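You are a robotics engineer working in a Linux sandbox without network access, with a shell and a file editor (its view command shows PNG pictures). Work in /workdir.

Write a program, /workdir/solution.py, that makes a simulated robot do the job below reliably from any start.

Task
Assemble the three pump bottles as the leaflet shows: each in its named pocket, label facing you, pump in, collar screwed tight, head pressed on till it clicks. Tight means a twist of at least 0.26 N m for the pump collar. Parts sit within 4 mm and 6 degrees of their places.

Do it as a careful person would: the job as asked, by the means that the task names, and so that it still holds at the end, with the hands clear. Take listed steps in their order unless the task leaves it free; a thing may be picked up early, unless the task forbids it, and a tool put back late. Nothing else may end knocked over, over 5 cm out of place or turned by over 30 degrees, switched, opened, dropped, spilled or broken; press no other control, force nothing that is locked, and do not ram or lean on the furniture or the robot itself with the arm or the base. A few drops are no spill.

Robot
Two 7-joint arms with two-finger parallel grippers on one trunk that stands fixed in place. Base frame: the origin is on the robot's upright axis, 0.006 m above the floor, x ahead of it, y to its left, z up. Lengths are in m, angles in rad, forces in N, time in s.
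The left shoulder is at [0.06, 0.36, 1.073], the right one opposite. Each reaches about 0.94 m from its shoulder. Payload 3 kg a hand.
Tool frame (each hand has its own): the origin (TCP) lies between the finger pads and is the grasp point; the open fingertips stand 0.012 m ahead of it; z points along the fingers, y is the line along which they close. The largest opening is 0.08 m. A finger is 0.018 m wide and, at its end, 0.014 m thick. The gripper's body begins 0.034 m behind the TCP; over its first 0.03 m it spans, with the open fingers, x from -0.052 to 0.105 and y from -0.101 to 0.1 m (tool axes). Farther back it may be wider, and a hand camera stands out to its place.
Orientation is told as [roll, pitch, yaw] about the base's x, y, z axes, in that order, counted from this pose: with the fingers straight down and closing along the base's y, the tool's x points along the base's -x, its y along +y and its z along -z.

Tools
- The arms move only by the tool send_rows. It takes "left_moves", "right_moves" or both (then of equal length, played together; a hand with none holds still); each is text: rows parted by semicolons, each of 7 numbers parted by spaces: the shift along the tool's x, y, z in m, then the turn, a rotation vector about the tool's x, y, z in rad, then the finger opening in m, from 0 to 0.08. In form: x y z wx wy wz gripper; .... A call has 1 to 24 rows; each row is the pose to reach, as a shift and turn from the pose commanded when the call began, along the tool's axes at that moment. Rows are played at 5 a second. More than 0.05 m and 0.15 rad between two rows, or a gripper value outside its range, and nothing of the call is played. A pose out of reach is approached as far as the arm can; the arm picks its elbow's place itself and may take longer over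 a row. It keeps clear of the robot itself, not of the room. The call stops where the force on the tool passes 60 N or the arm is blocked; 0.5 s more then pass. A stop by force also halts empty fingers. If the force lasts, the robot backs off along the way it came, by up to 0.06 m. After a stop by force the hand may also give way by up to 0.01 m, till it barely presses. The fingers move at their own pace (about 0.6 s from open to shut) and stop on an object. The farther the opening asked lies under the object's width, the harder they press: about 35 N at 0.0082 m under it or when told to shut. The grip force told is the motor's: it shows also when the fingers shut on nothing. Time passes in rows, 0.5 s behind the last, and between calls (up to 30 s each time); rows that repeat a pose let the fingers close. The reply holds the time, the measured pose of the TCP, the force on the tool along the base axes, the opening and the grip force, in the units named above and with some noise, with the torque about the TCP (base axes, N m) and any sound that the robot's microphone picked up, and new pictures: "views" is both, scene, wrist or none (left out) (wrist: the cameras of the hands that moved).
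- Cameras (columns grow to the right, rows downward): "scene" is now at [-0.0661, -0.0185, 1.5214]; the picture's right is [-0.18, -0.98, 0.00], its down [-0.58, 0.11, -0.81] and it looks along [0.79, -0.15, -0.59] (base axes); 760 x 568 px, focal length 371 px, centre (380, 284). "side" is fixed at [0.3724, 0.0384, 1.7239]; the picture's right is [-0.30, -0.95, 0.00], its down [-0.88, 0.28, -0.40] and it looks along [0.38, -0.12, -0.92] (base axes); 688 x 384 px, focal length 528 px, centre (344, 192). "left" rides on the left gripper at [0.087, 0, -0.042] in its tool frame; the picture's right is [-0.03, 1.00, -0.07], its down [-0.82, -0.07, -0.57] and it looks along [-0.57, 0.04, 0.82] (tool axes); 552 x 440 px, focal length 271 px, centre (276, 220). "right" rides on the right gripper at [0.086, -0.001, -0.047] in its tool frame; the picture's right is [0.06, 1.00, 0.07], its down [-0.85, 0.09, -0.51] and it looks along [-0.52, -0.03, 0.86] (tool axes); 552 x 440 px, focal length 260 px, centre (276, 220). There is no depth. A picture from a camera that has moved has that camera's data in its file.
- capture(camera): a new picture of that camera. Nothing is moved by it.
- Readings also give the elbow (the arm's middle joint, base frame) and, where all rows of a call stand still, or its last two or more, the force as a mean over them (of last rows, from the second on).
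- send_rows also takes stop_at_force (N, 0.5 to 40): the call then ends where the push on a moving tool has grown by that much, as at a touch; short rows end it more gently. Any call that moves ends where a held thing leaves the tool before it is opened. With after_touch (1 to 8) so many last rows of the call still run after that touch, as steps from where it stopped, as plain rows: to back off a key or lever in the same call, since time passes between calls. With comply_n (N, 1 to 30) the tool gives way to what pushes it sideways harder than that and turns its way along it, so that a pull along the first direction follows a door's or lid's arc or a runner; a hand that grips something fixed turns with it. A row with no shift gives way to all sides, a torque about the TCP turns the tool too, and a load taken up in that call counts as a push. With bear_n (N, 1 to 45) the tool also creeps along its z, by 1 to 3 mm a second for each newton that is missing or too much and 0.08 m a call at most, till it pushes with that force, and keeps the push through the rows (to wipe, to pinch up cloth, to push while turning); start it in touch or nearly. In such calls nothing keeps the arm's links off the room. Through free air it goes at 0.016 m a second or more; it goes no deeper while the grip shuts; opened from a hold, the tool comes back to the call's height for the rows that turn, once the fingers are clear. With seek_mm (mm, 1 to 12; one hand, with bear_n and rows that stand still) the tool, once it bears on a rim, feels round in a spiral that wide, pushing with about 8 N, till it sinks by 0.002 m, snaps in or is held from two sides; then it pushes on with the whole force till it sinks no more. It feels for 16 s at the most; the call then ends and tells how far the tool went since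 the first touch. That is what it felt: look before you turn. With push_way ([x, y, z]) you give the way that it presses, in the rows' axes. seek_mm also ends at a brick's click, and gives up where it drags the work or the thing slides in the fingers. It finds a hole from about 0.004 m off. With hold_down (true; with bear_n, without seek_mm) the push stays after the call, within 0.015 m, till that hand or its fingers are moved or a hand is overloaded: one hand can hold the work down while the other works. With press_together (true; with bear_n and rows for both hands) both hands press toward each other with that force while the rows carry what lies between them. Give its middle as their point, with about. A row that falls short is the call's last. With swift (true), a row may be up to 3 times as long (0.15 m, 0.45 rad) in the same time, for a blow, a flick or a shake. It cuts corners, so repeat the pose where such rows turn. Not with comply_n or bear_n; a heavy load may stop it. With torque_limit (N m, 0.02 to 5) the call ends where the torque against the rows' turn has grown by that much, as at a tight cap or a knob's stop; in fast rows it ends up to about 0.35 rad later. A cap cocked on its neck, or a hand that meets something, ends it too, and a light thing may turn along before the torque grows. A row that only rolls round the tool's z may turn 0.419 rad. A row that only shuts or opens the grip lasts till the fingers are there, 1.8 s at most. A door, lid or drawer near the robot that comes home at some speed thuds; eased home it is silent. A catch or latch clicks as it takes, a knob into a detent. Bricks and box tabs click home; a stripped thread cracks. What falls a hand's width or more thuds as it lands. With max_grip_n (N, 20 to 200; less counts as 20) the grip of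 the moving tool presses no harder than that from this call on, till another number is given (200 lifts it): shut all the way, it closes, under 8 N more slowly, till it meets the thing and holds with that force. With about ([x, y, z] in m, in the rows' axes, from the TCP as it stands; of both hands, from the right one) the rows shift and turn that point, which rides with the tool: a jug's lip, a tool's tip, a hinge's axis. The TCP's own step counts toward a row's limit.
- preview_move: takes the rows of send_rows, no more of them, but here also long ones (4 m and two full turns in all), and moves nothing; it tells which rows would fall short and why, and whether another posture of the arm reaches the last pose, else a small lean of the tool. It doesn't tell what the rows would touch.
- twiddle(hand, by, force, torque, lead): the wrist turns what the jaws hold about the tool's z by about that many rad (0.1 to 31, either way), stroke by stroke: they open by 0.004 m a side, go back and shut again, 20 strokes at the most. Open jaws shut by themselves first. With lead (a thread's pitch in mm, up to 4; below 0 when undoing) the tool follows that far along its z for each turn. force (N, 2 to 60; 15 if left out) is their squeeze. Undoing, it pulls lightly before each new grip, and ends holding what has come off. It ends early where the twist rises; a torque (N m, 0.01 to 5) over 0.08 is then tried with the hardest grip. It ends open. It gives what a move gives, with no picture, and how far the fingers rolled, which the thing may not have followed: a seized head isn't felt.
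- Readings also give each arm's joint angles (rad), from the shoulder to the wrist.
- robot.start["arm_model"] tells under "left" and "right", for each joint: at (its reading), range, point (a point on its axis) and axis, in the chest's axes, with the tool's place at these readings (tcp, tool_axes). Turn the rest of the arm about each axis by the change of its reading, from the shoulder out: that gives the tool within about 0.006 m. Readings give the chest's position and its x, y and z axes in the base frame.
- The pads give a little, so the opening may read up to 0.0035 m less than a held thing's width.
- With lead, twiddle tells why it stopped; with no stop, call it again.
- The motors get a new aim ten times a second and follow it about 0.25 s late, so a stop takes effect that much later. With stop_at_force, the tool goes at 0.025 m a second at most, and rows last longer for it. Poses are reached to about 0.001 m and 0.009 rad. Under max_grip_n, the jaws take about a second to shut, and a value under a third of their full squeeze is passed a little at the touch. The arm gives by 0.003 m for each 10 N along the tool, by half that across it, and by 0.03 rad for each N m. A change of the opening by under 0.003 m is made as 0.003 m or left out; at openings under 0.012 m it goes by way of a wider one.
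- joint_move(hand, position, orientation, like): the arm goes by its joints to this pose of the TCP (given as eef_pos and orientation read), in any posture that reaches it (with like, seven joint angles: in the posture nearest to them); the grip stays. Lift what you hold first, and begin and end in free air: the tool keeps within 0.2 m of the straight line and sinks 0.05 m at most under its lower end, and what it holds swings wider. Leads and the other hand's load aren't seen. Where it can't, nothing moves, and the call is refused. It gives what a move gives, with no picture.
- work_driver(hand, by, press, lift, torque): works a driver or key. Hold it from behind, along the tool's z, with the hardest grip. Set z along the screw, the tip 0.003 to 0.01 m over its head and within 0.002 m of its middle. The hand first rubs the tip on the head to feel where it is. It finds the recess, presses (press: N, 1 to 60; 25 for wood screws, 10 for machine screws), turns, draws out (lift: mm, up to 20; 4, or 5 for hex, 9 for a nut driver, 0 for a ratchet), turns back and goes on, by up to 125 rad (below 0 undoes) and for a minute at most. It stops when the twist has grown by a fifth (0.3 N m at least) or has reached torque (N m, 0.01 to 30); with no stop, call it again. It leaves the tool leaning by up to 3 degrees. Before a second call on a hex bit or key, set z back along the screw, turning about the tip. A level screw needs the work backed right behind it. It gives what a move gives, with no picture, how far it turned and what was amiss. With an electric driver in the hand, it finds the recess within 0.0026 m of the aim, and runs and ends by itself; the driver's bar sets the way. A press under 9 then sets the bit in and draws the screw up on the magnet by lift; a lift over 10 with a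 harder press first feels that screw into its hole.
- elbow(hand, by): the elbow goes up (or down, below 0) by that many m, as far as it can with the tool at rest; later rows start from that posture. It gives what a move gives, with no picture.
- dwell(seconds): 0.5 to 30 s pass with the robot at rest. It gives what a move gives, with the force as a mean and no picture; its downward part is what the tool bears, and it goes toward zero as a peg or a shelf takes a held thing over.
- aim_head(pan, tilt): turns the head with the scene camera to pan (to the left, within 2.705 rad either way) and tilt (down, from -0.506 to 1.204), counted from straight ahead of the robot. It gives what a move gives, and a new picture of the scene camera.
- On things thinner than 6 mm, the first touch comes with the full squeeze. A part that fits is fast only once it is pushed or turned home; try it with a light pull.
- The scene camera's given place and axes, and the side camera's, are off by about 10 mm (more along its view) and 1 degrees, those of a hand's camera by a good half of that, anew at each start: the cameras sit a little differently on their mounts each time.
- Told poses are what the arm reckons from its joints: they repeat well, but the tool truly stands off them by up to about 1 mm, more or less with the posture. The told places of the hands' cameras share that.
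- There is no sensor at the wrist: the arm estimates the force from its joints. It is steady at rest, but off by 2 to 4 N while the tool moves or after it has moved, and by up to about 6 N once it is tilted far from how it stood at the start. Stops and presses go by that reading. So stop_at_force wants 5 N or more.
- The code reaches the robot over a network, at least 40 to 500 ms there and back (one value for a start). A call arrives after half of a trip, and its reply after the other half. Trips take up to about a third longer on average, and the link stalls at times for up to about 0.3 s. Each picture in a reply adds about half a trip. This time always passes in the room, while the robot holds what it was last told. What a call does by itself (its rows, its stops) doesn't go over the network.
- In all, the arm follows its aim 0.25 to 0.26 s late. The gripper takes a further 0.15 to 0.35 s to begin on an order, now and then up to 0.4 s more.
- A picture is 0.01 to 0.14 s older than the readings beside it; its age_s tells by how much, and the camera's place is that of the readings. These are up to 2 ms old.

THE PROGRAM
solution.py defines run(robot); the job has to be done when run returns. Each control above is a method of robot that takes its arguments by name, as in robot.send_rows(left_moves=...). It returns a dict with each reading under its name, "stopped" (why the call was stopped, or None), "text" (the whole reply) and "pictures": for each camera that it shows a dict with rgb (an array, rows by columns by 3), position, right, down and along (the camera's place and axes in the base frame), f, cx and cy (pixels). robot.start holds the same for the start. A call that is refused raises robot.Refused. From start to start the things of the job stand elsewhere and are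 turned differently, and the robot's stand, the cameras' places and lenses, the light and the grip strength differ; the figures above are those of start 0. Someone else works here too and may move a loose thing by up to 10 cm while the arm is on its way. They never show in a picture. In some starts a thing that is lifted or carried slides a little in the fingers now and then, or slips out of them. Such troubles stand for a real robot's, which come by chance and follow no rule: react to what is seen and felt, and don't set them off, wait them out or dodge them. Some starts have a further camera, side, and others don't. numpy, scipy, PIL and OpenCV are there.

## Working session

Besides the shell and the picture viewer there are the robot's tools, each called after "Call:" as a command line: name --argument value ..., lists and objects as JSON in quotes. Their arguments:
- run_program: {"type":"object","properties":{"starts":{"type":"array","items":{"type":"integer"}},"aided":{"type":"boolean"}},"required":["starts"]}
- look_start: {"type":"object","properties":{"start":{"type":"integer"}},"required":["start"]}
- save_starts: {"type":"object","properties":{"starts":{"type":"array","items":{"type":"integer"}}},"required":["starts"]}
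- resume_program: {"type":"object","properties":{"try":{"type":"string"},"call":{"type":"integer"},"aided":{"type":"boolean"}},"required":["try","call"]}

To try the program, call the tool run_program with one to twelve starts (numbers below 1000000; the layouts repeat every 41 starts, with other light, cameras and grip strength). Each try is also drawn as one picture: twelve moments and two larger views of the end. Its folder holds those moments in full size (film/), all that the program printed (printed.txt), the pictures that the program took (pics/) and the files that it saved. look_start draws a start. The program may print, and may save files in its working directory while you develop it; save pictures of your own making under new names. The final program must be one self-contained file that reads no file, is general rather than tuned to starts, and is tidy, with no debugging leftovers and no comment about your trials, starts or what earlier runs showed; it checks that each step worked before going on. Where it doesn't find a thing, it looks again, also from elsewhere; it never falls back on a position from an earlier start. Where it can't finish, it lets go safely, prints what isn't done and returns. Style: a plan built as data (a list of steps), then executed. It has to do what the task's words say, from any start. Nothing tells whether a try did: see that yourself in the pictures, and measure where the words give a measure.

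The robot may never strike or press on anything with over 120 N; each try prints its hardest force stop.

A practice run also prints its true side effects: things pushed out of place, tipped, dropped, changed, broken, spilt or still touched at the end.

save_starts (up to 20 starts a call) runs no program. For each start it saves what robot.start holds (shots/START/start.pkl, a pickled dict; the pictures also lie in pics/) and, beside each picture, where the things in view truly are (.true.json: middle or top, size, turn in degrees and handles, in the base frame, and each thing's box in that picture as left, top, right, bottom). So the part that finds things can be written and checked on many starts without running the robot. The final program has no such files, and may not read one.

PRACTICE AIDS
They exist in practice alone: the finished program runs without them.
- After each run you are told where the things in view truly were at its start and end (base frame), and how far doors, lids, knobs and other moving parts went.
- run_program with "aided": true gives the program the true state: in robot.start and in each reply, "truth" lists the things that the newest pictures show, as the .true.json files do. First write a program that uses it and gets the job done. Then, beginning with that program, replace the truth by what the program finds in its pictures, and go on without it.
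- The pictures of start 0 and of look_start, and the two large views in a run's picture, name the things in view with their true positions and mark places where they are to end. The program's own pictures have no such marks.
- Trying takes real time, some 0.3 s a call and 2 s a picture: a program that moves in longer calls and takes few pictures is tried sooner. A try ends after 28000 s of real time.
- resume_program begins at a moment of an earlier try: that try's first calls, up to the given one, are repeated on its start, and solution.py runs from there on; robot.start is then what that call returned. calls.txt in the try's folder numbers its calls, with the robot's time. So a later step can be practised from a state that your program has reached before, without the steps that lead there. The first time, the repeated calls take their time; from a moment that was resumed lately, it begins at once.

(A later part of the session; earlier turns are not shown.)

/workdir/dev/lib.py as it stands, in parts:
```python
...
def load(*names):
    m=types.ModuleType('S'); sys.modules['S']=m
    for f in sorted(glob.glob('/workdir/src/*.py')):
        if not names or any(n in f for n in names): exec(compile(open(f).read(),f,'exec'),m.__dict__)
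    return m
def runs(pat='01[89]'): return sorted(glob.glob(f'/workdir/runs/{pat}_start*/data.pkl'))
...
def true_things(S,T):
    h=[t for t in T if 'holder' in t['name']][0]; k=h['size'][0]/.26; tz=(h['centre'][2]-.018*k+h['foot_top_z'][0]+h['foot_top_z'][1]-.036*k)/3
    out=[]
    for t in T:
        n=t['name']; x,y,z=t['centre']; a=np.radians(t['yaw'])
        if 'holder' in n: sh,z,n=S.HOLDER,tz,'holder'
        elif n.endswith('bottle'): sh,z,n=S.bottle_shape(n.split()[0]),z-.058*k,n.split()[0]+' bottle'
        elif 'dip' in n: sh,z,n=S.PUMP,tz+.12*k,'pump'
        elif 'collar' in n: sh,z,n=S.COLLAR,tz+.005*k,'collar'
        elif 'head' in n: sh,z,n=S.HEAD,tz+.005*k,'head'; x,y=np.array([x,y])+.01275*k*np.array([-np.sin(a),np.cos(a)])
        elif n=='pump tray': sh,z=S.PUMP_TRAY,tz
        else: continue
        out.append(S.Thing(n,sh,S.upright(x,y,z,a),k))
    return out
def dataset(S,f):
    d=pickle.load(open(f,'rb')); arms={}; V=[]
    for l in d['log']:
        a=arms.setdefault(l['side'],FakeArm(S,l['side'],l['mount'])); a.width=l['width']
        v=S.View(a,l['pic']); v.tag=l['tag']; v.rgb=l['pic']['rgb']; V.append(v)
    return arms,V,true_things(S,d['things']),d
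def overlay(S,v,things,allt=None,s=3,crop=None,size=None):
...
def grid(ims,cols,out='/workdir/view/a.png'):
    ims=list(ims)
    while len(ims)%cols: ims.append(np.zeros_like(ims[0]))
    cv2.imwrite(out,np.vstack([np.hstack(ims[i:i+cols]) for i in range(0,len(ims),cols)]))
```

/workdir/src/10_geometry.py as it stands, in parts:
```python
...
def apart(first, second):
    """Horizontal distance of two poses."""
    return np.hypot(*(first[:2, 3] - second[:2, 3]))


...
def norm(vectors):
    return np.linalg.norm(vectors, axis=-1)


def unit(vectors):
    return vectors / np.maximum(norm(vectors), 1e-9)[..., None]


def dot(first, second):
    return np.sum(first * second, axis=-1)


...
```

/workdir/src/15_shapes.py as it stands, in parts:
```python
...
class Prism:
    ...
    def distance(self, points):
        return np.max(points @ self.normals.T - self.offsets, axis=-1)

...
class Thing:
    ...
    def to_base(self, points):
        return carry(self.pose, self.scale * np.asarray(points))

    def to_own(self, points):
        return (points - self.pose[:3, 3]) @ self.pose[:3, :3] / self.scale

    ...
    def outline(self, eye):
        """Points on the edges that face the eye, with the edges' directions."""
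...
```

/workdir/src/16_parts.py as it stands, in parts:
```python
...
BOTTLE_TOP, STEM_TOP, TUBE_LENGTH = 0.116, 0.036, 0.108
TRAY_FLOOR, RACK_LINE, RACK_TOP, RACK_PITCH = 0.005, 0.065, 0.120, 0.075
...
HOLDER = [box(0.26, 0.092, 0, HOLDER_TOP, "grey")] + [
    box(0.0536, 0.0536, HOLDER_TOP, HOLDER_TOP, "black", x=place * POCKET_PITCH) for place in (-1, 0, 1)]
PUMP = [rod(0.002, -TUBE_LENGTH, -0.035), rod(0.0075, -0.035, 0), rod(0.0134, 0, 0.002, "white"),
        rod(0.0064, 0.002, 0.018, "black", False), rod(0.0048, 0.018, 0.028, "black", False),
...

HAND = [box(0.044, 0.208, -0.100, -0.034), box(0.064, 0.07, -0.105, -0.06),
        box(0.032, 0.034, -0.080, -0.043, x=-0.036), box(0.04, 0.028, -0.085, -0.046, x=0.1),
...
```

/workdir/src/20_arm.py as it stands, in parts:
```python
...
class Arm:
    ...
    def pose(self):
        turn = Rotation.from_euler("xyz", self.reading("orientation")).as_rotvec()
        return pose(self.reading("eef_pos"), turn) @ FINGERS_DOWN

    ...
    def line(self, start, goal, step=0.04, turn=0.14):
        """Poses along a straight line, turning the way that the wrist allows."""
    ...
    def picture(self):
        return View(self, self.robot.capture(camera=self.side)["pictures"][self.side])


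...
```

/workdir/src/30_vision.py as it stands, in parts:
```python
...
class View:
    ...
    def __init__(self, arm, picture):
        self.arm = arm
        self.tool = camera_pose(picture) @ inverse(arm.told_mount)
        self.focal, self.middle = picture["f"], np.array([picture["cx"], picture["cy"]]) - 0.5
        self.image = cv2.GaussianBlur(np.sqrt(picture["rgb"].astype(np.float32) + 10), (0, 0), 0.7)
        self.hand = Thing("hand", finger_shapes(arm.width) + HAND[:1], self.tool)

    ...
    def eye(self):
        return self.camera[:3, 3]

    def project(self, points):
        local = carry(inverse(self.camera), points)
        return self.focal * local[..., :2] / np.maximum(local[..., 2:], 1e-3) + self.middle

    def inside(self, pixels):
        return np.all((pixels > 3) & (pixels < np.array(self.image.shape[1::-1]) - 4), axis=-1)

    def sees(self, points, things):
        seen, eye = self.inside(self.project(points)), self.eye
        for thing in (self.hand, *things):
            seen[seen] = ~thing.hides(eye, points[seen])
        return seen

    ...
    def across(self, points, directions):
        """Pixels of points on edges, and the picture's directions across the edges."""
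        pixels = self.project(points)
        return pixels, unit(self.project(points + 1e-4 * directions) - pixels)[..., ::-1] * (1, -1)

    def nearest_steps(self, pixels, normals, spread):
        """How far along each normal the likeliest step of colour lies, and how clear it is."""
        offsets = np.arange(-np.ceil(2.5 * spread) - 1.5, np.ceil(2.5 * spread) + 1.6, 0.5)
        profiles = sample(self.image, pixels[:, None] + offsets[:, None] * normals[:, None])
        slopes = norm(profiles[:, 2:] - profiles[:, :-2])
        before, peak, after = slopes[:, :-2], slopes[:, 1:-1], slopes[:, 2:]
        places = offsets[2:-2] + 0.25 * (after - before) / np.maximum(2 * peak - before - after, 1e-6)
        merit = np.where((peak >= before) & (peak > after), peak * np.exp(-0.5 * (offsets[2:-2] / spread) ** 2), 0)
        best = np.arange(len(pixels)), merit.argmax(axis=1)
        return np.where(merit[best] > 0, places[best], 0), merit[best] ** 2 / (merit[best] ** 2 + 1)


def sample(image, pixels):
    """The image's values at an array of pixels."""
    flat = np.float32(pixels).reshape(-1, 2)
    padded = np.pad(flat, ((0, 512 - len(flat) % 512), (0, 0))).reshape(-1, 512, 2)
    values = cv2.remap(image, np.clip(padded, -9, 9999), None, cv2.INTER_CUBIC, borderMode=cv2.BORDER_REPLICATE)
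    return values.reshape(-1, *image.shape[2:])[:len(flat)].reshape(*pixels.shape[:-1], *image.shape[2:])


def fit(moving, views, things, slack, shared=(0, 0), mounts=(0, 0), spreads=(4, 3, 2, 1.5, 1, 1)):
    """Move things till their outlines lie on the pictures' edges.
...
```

View /workdir/view/a.png

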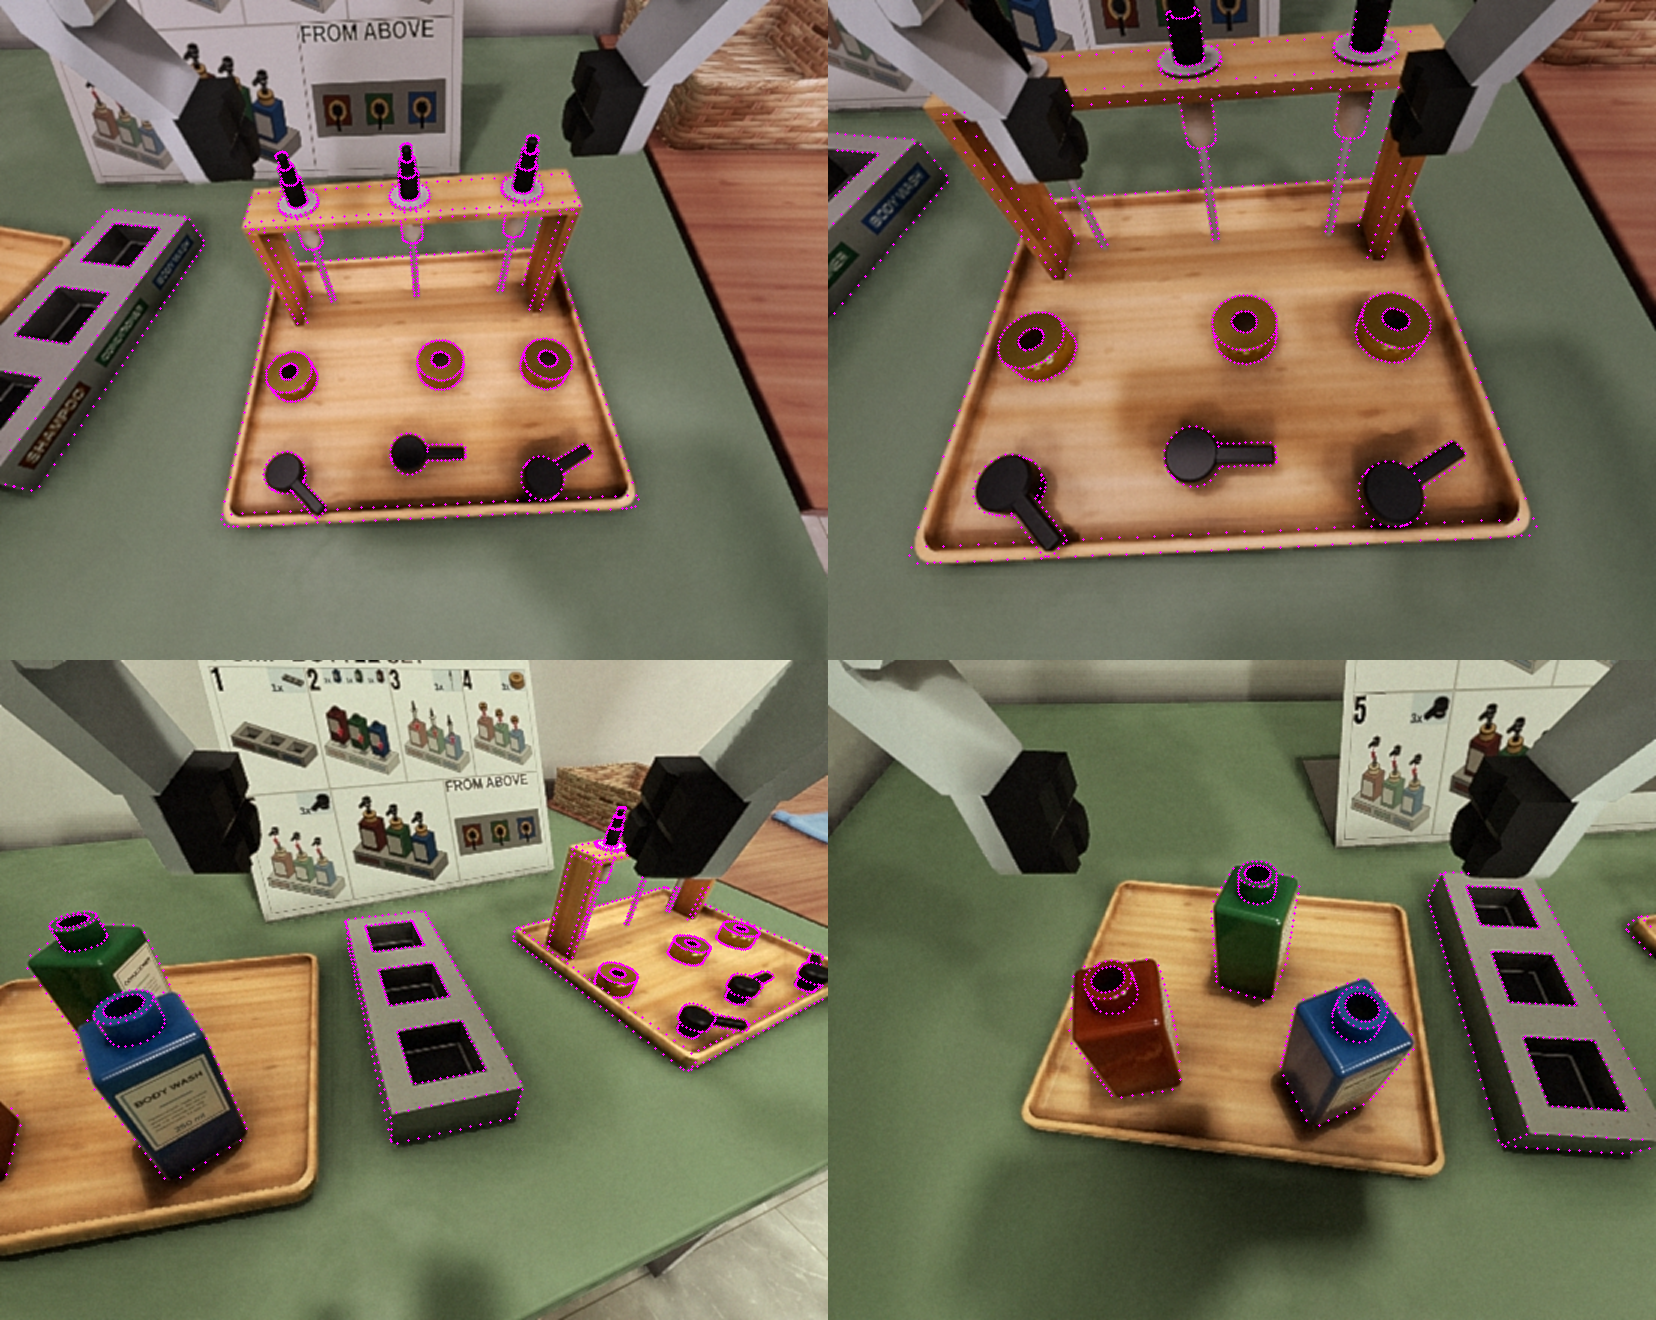

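```bash
cd /workdir && python - <<'E'
s=open('src/30_vision.py').read()
s=s.replace('cv2.GaussianBlur(np.sqrt(picture["rgb"].astype(np.float32) + 10), (0, 0), 0.7)','cv2.GaussianBlur(np.float32(picture["rgb"]), (0, 0), 0.7)')
s=s.replace("slopes = norm(profiles[:, 2:] - profiles[:, :-2])","slopes = norm(profiles[:, 2:] - profiles[:, :-2]) / np.sqrt(4 * profiles.mean(axis=(1, 2)) + 40)[:, None]")
open('src/30_vision.py','w').write(s)
E
cat >> dev/lib.py <<'E'
def calibrated(S,f):
    arms,V,T,d=dataset(S,f); m,P=pickle.load(open(f.replace('data','cal'),'rb'))
    for s in arms: arms[s].mount_error=m[s]
    for t,(p,k) in zip(T,P): t.pose,t.scale=p,k
    return arms,V,T,d
E
cat > dev/v2.py <<'E'
from lib import *
import collections
S=load(); R=collections.defaultdict(list); G=[]
for f in runs():
    arms,V,T,d=calibrated(S,f); k=[t for t in d['things'] if 'holder' in t['name']][0]['size'][0]/.26
    for t in T: t.scale=k
    S.fit(T,V,T,[.003,.003,.00003,0,0,.05],(.005,0),mounts=(.005,.01),spreads=(1.5,1,1))
    pickle.dump(({s:a.mount_error for s,a in arms.items()},[(t.pose,t.scale) for t in T]),open(f.replace('data','cal'),'wb'))
    g=collections.defaultdict(list)
    for v in V:
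        for t in T:
            for i,pr in enumerate(t.shape):
                sub=S.Thing('',[pr],t.pose,t.scale); e=pr.edges; rays=t.to_own(v.eye)-e[:,:3]
                a,b=S.dot(e[:,6:9],rays)>0,S.dot(e[:,9:12],rays)>0; e=e[(a!=b)|(a&(e[:,12]>0))]
                p,dr=sub.outline(v.eye)
                if not v.inside(v.project(p)).any(): continue
                ok=v.sees(p,[x for x in T if S.apart(x.pose,t.pose)<.2]); p,dr,e=p[ok],dr[ok],e[ok]
                if len(p)<3: continue
                px,n=v.across(p,dr); m,w=v.nearest_steps(px,n,1.5)
                J=np.zeros((len(p),7)); rnd=len(pr.normals)>6
                for c in(6,9):
                    N=e[:,c:c+3]; sens=S.dot(v.project(p+1e-4*t.scale*N@t.pose[:3,:3].T)-px,n)*10/(1+S.dot(e[:,6:9],e[:,9:12]))
                    idx=np.where(N[:,2]>.5,5,np.where(N[:,2]<-.5,4,0 if rnd else np.where(abs(N[:,0])>.5,(N[:,0]>0)*1,2+(N[:,1]>0))))
                    np.add.at(J,(np.arange(len(p)),idx),sens)
                pol=np.sign((S.sample(v.image,px+2*n)-S.sample(v.image,px-2*n)).sum(1))
                R[t.name.split()[-1],i].append(np.column_stack([J,m,w]))
                if t.name=='holder' or t.name=='pump tray':
                    u=(px-v.middle)/v.focal; g[v.arm.side].append(np.column_stack([n,S.dot(u,n),S.dot(u,n)*S.dot(u,u),pol,m,w]))
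    def solve(A):
        J,m,w=A[:,:-2],A[:,-2],A[:,-1]; x=np.zeros(J.shape[1])
        for s in(2,1,1,.5,.5,.5): W=w/(s*s+(m-J@x)**2); x=np.linalg.solve((J.T*W)@J+np.eye(len(x)),(J.T*W)@m)
        return x,np.median(abs(m-J@x)),w.mean()
    print(f[18:26],*[solve(np.vstack(a))[0].round(2) for a in g.values()])
for key,a in R.items():
    x,r,w=solve(np.vstack(a)); print(key,'-x/r +x -y +y low(out) high',x[:6].round(2),'res %.2f w %.2f'%(r,w))
E
cd dev && python v2.py
```

```text
start100 [ 0.04  0.01 -0.11 -0.13 -0.14] [-0.04 -0.09  0.13 -0.24 -0.08]
start101 [ 0.02 -0.   -0.18 -0.13 -0.13] [ 0.    0.03  0.01 -0.07  0.07]
start102 [ 0.01 -0.03  0.14 -0.19 -0.02] [-0.07  0.03 -0.49  0.51  0.01]
start103 [ 0.14 -0.03 -0.28 -0.16 -0.21] [-0.04  0.01 -0.19  0.11  0.  ]
start124 [ 0.01  0.04  0.29 -0.5   0.12] [-0.04 -0.05 -0.29  0.36 -0.19]
start127 [-0.07 -0.07  0.39 -0.34  0.07] [ 0.04 -0.03  0.12 -0.63 -0.22]
start130 [ 0.    0.02 -0.1   0.19  0.03] [-0.01 -0.02 -0.32  0.45 -0.08]
start133 [-0.02 -0.06  0.53 -0.9  -0.02] [-0.03 -0.04 -0.2   0.26  0.06]
start136 [ 0.03 -0.01 -0.15 -0.06 -0.08] [ 0.03 -0.1  -0.21  0.39 -0.24]
start139 [-0.03 -0.13 -0.39  0.61 -0.1 ] [-0.01 -0.07 -0.4   0.4  -0.16]
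start147 [ 0.07 -0.01 -0.19  0.12 -0.1 ] [-0.04  0.04 -0.92  0.77 -0.15]
start150 [ 0.05 -0.06 -0.5   0.43 -0.18] [-0.02 -0.06 -0.46  0.56 -0.15]
start153 [-0.01 -0.06 -0.06  0.04 -0.02] [ 0.07 -0.07  0.19  0.06  0.  ]
start157 [-0.01 -0.    0.1  -0.01  0.06] [-0.05  0.05 -0.3   0.23  0.13]
('holder', 0) -x/r +x -y +y low(out) high [-0.24 -0.19 -0.16 -0.23 -0.89 -0.24] res 0.23 w 0.65
('holder', 1) -x/r +x -y +y low(out) high [-0.07 -0.21 -0.13 -0.12  0.   -0.11] res 0.20 w 0.95
('holder', 2) -x/r +x -y +y low(out) high [-0.17 -0.16 -0.14 -0.13  0.01 -0.1 ] res 0.19 w 0.95
('holder', 3) -x/r +x -y +y low(out) high [-0.24 -0.11 -0.14 -0.09 -0.03 -0.05] res 0.19 w 0.95
('pump', 0) -x/r +x -y +y low(out) high [0.44 0.   0.   0.   0.   0.  ] res 0.33 w 0.55
('pump', 1) -x/r +x -y +y low(out) high [ 0.   0.   0.   0.  -0.6  0. ] res 0.97 w 0.35
('pump', 2) -x/r +x -y +y low(out) high [ 0.04  0.    0.    0.   -0.4   0.21] res 0.24 w 0.74
('pump', 3) -x/r +x -y +y low(out) high [ 0.17  0.    0.    0.   -0.39  0.66] res 0.24 w 0.95
('pump', 4) -x/r +x -y +y low(out) high [ 0.5   0.    0.    0.   -0.29 -0.8 ] res 0.50 w 0.71
('pump', 5) -x/r +x -y +y low(out) high [ 0.    0.    0.    0.    0.83 -0.76] res 0.50 w 0.67
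('collar', 0) -x/r +x -y +y low(out) high [-0.07  0.    0.    0.   -0.32 -0.18] res 0.30 w 0.71
('collar', 1) -x/r +x -y +y low(out) high [ 0.11  0.    0.    0.   -0.11  0.1 ] res 0.23 w 0.91
('head', 0) -x/r +x -y +y low(out) high [ 0.5   0.    0.    0.   -0.94  0.  ] res 0.23 w 0.90
('head', 1) -x/r +x -y +y low(out) high [-0.29  0.    0.    0.    0.06 -0.6 ] res 0.36 w 0.81
('head', 2) -x/r +x -y +y low(out) high [-0.72 -0.25 -0.44  0.   -0.6   0.12] res 0.38 w 0.84
('tray', 1) -x/r +x -y +y low(out) high [ 0.03 -0.2   0.05  0.19  0.4   0.07] res 1.06 w 0.34
('tray', 2) -x/r +x -y +y low(out) high [ 0.14 -1.44  2.08  3.4   0.    0.66] res 0.99 w 0.35
('tray', 3) -x/r +x -y +y low(out) high [-0.17 -1.45 -0.51 -1.88 -0.66  0.06] res 0.35 w 0.60
('tray', 4) -x/r +x -y +y low(out) high [ 0.38 -1.23 -0.22 -1.21 -2.6   0.5 ] res 0.58 w 0.67
('tray', 5) -x/r +x -y +y low(out) high [-0.53  0.18  1.3   1.27  0.    1.15] res 0.90 w 0.44
('tray', 6) -x/r +x -y +y low(out) high [-1.59  0.14 -1.25 -0.78 -3.03 -0.46] res 0.30 w 0.72
('tray', 7) -x/r +x -y +y low(out) high [-0.96 -0.36 -1.35  0.   -1.31 -0.01] res 0.29 w 0.71
('bottle', 0) -x/r +x -y +y low(out) high [-0.56 -0.65 -0.66 -0.65 -0.84 -0.59] res 0.41 w 0.72
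('bottle', 1) -x/r +x -y +y low(out) high [ 0.41  0.    0.    0.    0.04 -0.48] res 0.38 w 0.61
('bottle', 2) -x/r +x -y +y low(out) high [ 0.16  0.    0.    0.   -0.28  0.23] res 0.22 w 0.90
```

```bash
cd /workdir && python - <<'E'
s=open('src/16_parts.py').read()
a=s.index('PUMP = ['); b=s.index('HAND = [')
s=s[:a]+'''PUMP = [rod(0.0024, -TUBE_LENGTH, -0.04), rod(0.0075, -0.032, 0), rod(0.0134, 0, 0.002, "white"),
        rod(0.0065, 0.002, 0.018, "black", False), rod(0.0053, 0.018, 0.027, "black", False),
        rod(0.0033, 0.027, 0.0352, "black", False)]
COLLAR = [rod(0.018, 0, 0.017, "brass"), rod(0.0071, 0.017, 0.017, "black")]
HEAD = [rod(0.009, 0.001, 0.012, "black", False), rod(0.0123, 0.012, 0.0212, "black", False),
        box(0.0084, 0.03, 0.0145, 0.0214, "black", y=-0.023, rounding=0.0015)]
PUMP_TRAY = [box(0.26, 0.22, 0, 0.004, "wood"), box(0.22, 0.036, 0.114, RACK_TOP, "wood", y=RACK_LINE)] + [
    part for side in (-1, 1) for part in (box(0.009, 0.036, 0, 0.114, "wood", x=side * 0.1055, y=RACK_LINE),
                                          box(0.005, 0.226, 0, 0.016, "wood", x=side * 0.1325, rounding=0.002),
                                          box(0.266, 0.005, 0, 0.016, "wood", y=side * 0.1125, rounding=0.002))]


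def bottle_shape(colour):
    return [box(0.052, 0.052, 0, 0.1, colour, rounding=0.005), rod(0.0136, 0.1, 0.1155, colour),
            rod(0.0091, BOTTLE_TOP, BOTTLE_TOP, "black")]


'''+s[b:]
open('src/16_parts.py','w').write(s)
E
cd dev && python v2.py | grep -v start | cut -c1-16,46-; cat > v3.py <<'E'
from lib import *
S=load(); arms,V,T,d=calibrated(S,runs()[-1]); ims=[]
for n in('pump','head','blue bottle','collar'):
    c=[(S.norm(v.eye-t.pose[:3,3]),i,j) for i,v in enumerate(V) for j,t in enumerate(T) if t.name==n and v.sees(t.to_base([[0,0,.12 if 'bot' in n else .04],[0,0,.13 if 'bot' in n else .05]]),[]).all()]
    for _,i,j in sorted(c)[:2]: ims.append(overlay(S,V[i],[T[j]],T,s=3 if 'bot' in n else 5,crop=T[j].to_base([0,0,.07 if 'bot' in n else .012]),size=(380,420)))
grid(ims,4)
E
python v3.py
```

```text
('holder', 0) -x.25 -0.2  -0.16 -0.23 -0.89 -0.25] res 0.23 w 0.65
('holder', 1) -x.06 -0.21 -0.13 -0.12  0.01 -0.12] res 0.20 w 0.95
('holder', 2) -x.17 -0.16 -0.14 -0.13  0.01 -0.11] res 0.19 w 0.95
('holder', 3) -x.23 -0.12 -0.15 -0.09 -0.02 -0.06] res 0.20 w 0.95
('pump', 0) -x/r0.  0.  0.  0.  0. ] res 0.31 w 0.56
('pump', 1) -x/r1  0.    0.    0.   -0.5   0.  ] res 0.75 w 0.45
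('pump', 2) -x/r4  0.    0.    0.   -0.36  0.11] res 0.26 w 0.73
('pump', 3) -x/r8  0.    0.    0.   -0.3   0.54] res 0.25 w 0.96
('pump', 4) -x/r1  0.    0.    0.   -0.03 -0.1 ] res 0.49 w 0.72
('pump', 5) -x/r5  0.    0.    0.    1.08 -0.13] res 0.52 w 0.67
('collar', 0) -x.07  0.    0.    0.   -0.29 -0.21] res 0.30 w 0.71
('collar', 1) -x.01  0.    0.    0.   -0.07  0.06] res 0.23 w 0.92
('head', 0) -x/r   0.    0.    0.   -0.08  0.  ] res 0.21 w 0.89
('head', 1) -x/r   0.    0.    0.    0.07 -0.02] res 0.31 w 0.82
('head', 2) -x/r1 -0.24 -0.34 -0.79  0.13 -0.01] res 0.26 w 0.88
('tray', 0) -x/r8  0.14  0.    1.02 -2.44  0.49] res 0.68 w 0.54
('tray', 1) -x/r1 -0.05  1.42  2.34 -0.01 -0.56] res 0.45 w 0.49
('tray', 2) -x/r1 -1.21  1.11  1.71  0.    0.13] res 0.36 w 0.54
('tray', 3) -x/r4 -0.68 -1.93 -1.02 -0.67  0.07] res 0.34 w 0.66
('tray', 4) -x/r8 -3.43 -0.24 -0.42 -3.24  0.58] res 0.46 w 0.74
('tray', 5) -x/r1 -0.16  1.    1.54  0.    3.75] res 0.39 w 0.57
('tray', 6) -x/r8  0.18 -2.1  -0.24 -1.57 -0.51] res 0.33 w 0.74
('tray', 7) -x/r  -0.1  -0.23  0.01 -0.21 -0.02] res 0.25 w 0.73
('bottle', 0) -x.26 -0.29 -0.28 -0.29 -0.25 -0.1 ] res 0.30 w 0.76
('bottle', 1) -x.12  0.    0.    0.   -0.01 -0.14] res 0.35 w 0.63
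('bottle', 2) -x.08  0.    0.    0.   -0.23  0.18] res 0.20 w 0.90
```

View /workdir/view/a.png

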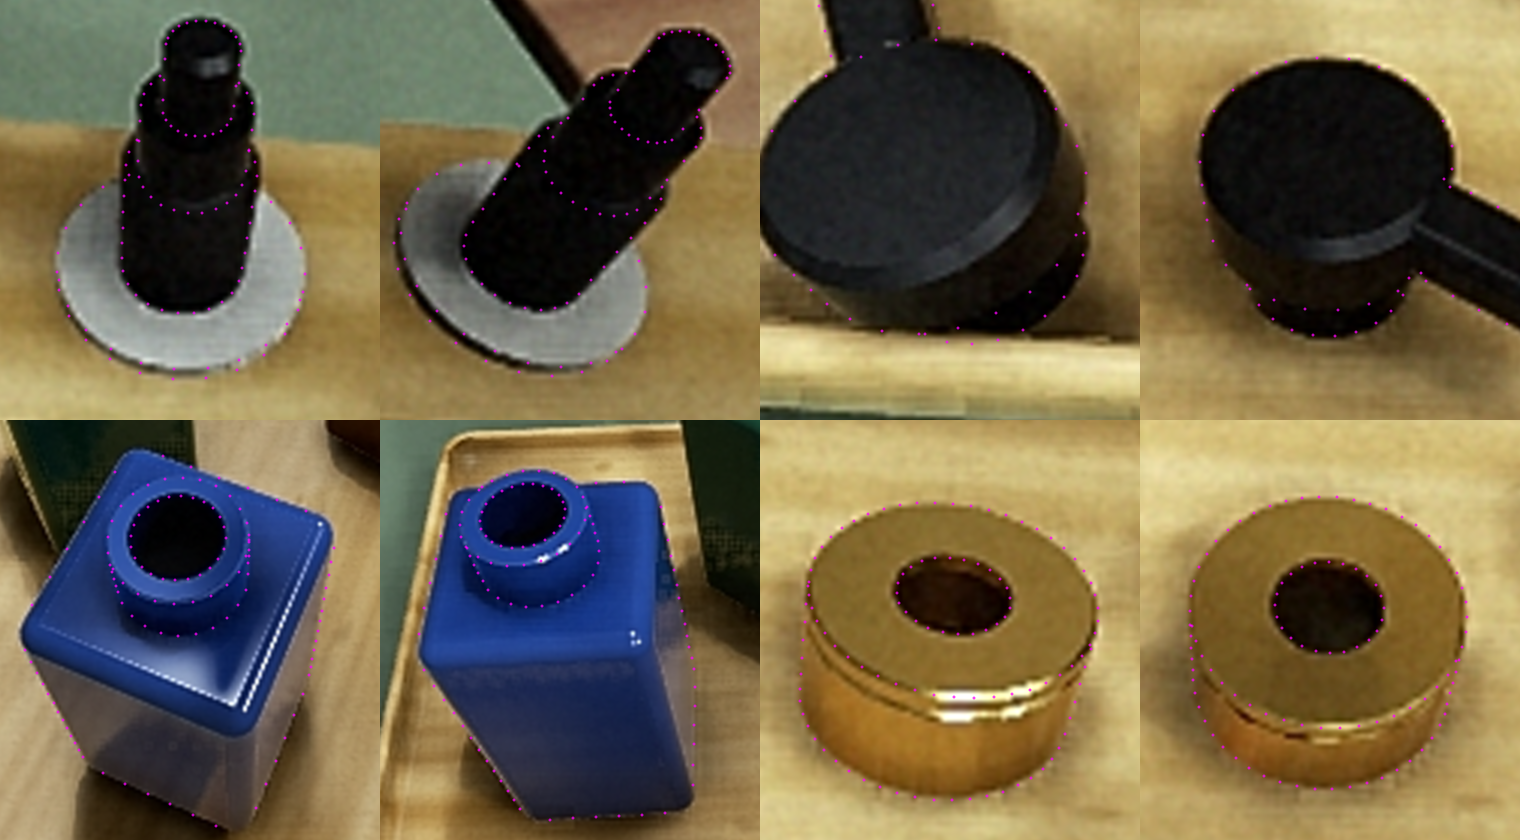

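```bash
cd /workdir && sed -i 's/box(0.0536, 0.0536/box(0.0533, 0.0533/; s/rounding=0.005), rod(0.0136/rounding=0.006), rod(0.0137/; s/box(0.22, 0.036, 0.114/box(0.22, 0.04, 0.114/; s/box(0.009, 0.036, 0, 0.114, "wood", x=side \* 0.1055/box(0.008, 0.04, 0, 0.114, "wood", x=side * 0.106/; s/rod(0.0065, 0.002, 0.018, "black", False), rod(0.0053, 0.018/rod(0.0066, 0.002, 0.0188, "black", False), rod(0.0054, 0.0188/; s/rod(0.0033, 0.027/rod(0.0034, 0.027/; s/0.226, 0, 0.016/0.226, 0.004, 0.016/; s/0.005, 0, 0.016/0.005, 0.004, 0.016/' src/16_parts.py && cat > dev/v4.py <<'E'
from lib import *
import collections
S=load(); rows=[]
for f in runs():
    arms,V,T,d=calibrated(S,f)
    for v in V:
        C=collections.defaultdict(list)
        for t in T:
            for pr in t.shape:
                if not pr.paint: continue
                F=pr.faces; F=F[S.dot(F[:,3:],S.unit(t.to_own(v.eye)-F[:,:3]))>.3]
                ok=np.ones(len(F),bool)
                for o in t.shape:
                    if o is not pr and o.paint=='black' and pr.paint!='black': ok&=o.distance(F[:,:3])>.001
                p=t.to_base(F[ok,:3]); p=p[v.sees(p,T)]
                if len(p): C[pr.paint].append(S.sample(v.image,v.project(p)))
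        px=v.image[::6,::6].reshape(-1,3)
        g=np.stack(np.meshgrid(np.arange(.58,.95,.02),np.arange(-.3,.6,.02),[T[0].pose[2,3]]),-1).reshape(-1,3); q=v.project(g); q=q[v.inside(q)]
        tb=S.sample(v.image,q); L=np.log(tb+8); gr=L[:,1]-L[:,0]; tb=tb[gr>np.percentile(gr,80)-.08]
        C['table']=[tb[::8]]
        q=v.project(v.hand.to_base([[.0105,s*y,z] for s in(-1,1) for y,z in((.052,-.016),(.056,-.022),(.059,-.026))])); 
        rows.append((f[18:26],v.arm.side,{k:np.vstack(x) for k,x in C.items()},np.median(tb,0),np.median(S.sample(v.image,q),0)))
pickle.dump(rows,open('/tmp/col.pkl','wb'))
E
cat > dev/v5.py <<'E'
from lib import *
rows=pickle.load(open('/tmp/col.pkl','rb'))
col=dict(table=(0,200,200),wood=(0,140,255),grey=(130,130,130),white=(255,0,255),black=(0,0,0),brown=(0,0,200),green=(0,160,0),blue=(255,0,0),brass=(200,200,0))
ims=[]
for ref in(None,3,4):
    A=np.full((500,500,3),255,np.uint8); B=A.copy()
    for im in(A,B):
        for i in range(0,500,50): cv2.line(im,(i,0),(i,500),(220,)*3,1+(i==250)); cv2.line(im,(0,i),(500,i),(220,)*3,1+(i==250))
    for k in col:
        for r in rows:
            if k not in r[2]: continue
            L=np.log(r[2][k][::3]+8)-np.log((r[ref] if ref else 100)+8)
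            for l in L[:12]:
                cv2.circle(A,(int(250+125*(l[0]-l[1])),int(250-125*(l[2]-l[1]))),1,col[k],-1)
                cv2.circle(B,(int(250+125*(l[0]-l[1])),int(250-100*l.mean())),1,col[k],-1)
    ims+= [A,B]
grid(ims[::2]+ims[1::2],3)
seen=set()
for r in rows:
    if r[:2] not in seen and len(seen)<12: seen.add(r[:2]); print(r[:2],r[3].round(),r[4].round())
E
cd dev && python v4.py && python v5.py
```

```text
('start100', 'right') [109. 115.  95.] [153. 123. 121.]
('start100', 'left') [115. 130.  91.] [138. 142. 126.]
('start101', 'right') [104. 120.  89.] [146. 140. 133.]
('start101', 'left') [ 89. 107.  82.] [187. 187. 186.]
('start102', 'right') [130. 136.  99.] [193. 178. 181.]
('start102', 'left') [122. 143.  96.] [159. 166. 152.]
('start103', 'right') [116. 128. 112.] [140. 137. 148.]
('start103', 'left') [136. 146. 122.] [162. 161. 143.]
('start124', 'right') [122. 150. 120.] [147. 151. 151.]
('start124', 'left') [119. 139. 115.] [194. 186. 196.]
('start127', 'right') [130. 144. 114.] [176. 159. 127.]
('start127', 'left') [129. 138. 111.] [193. 159. 158.]
```

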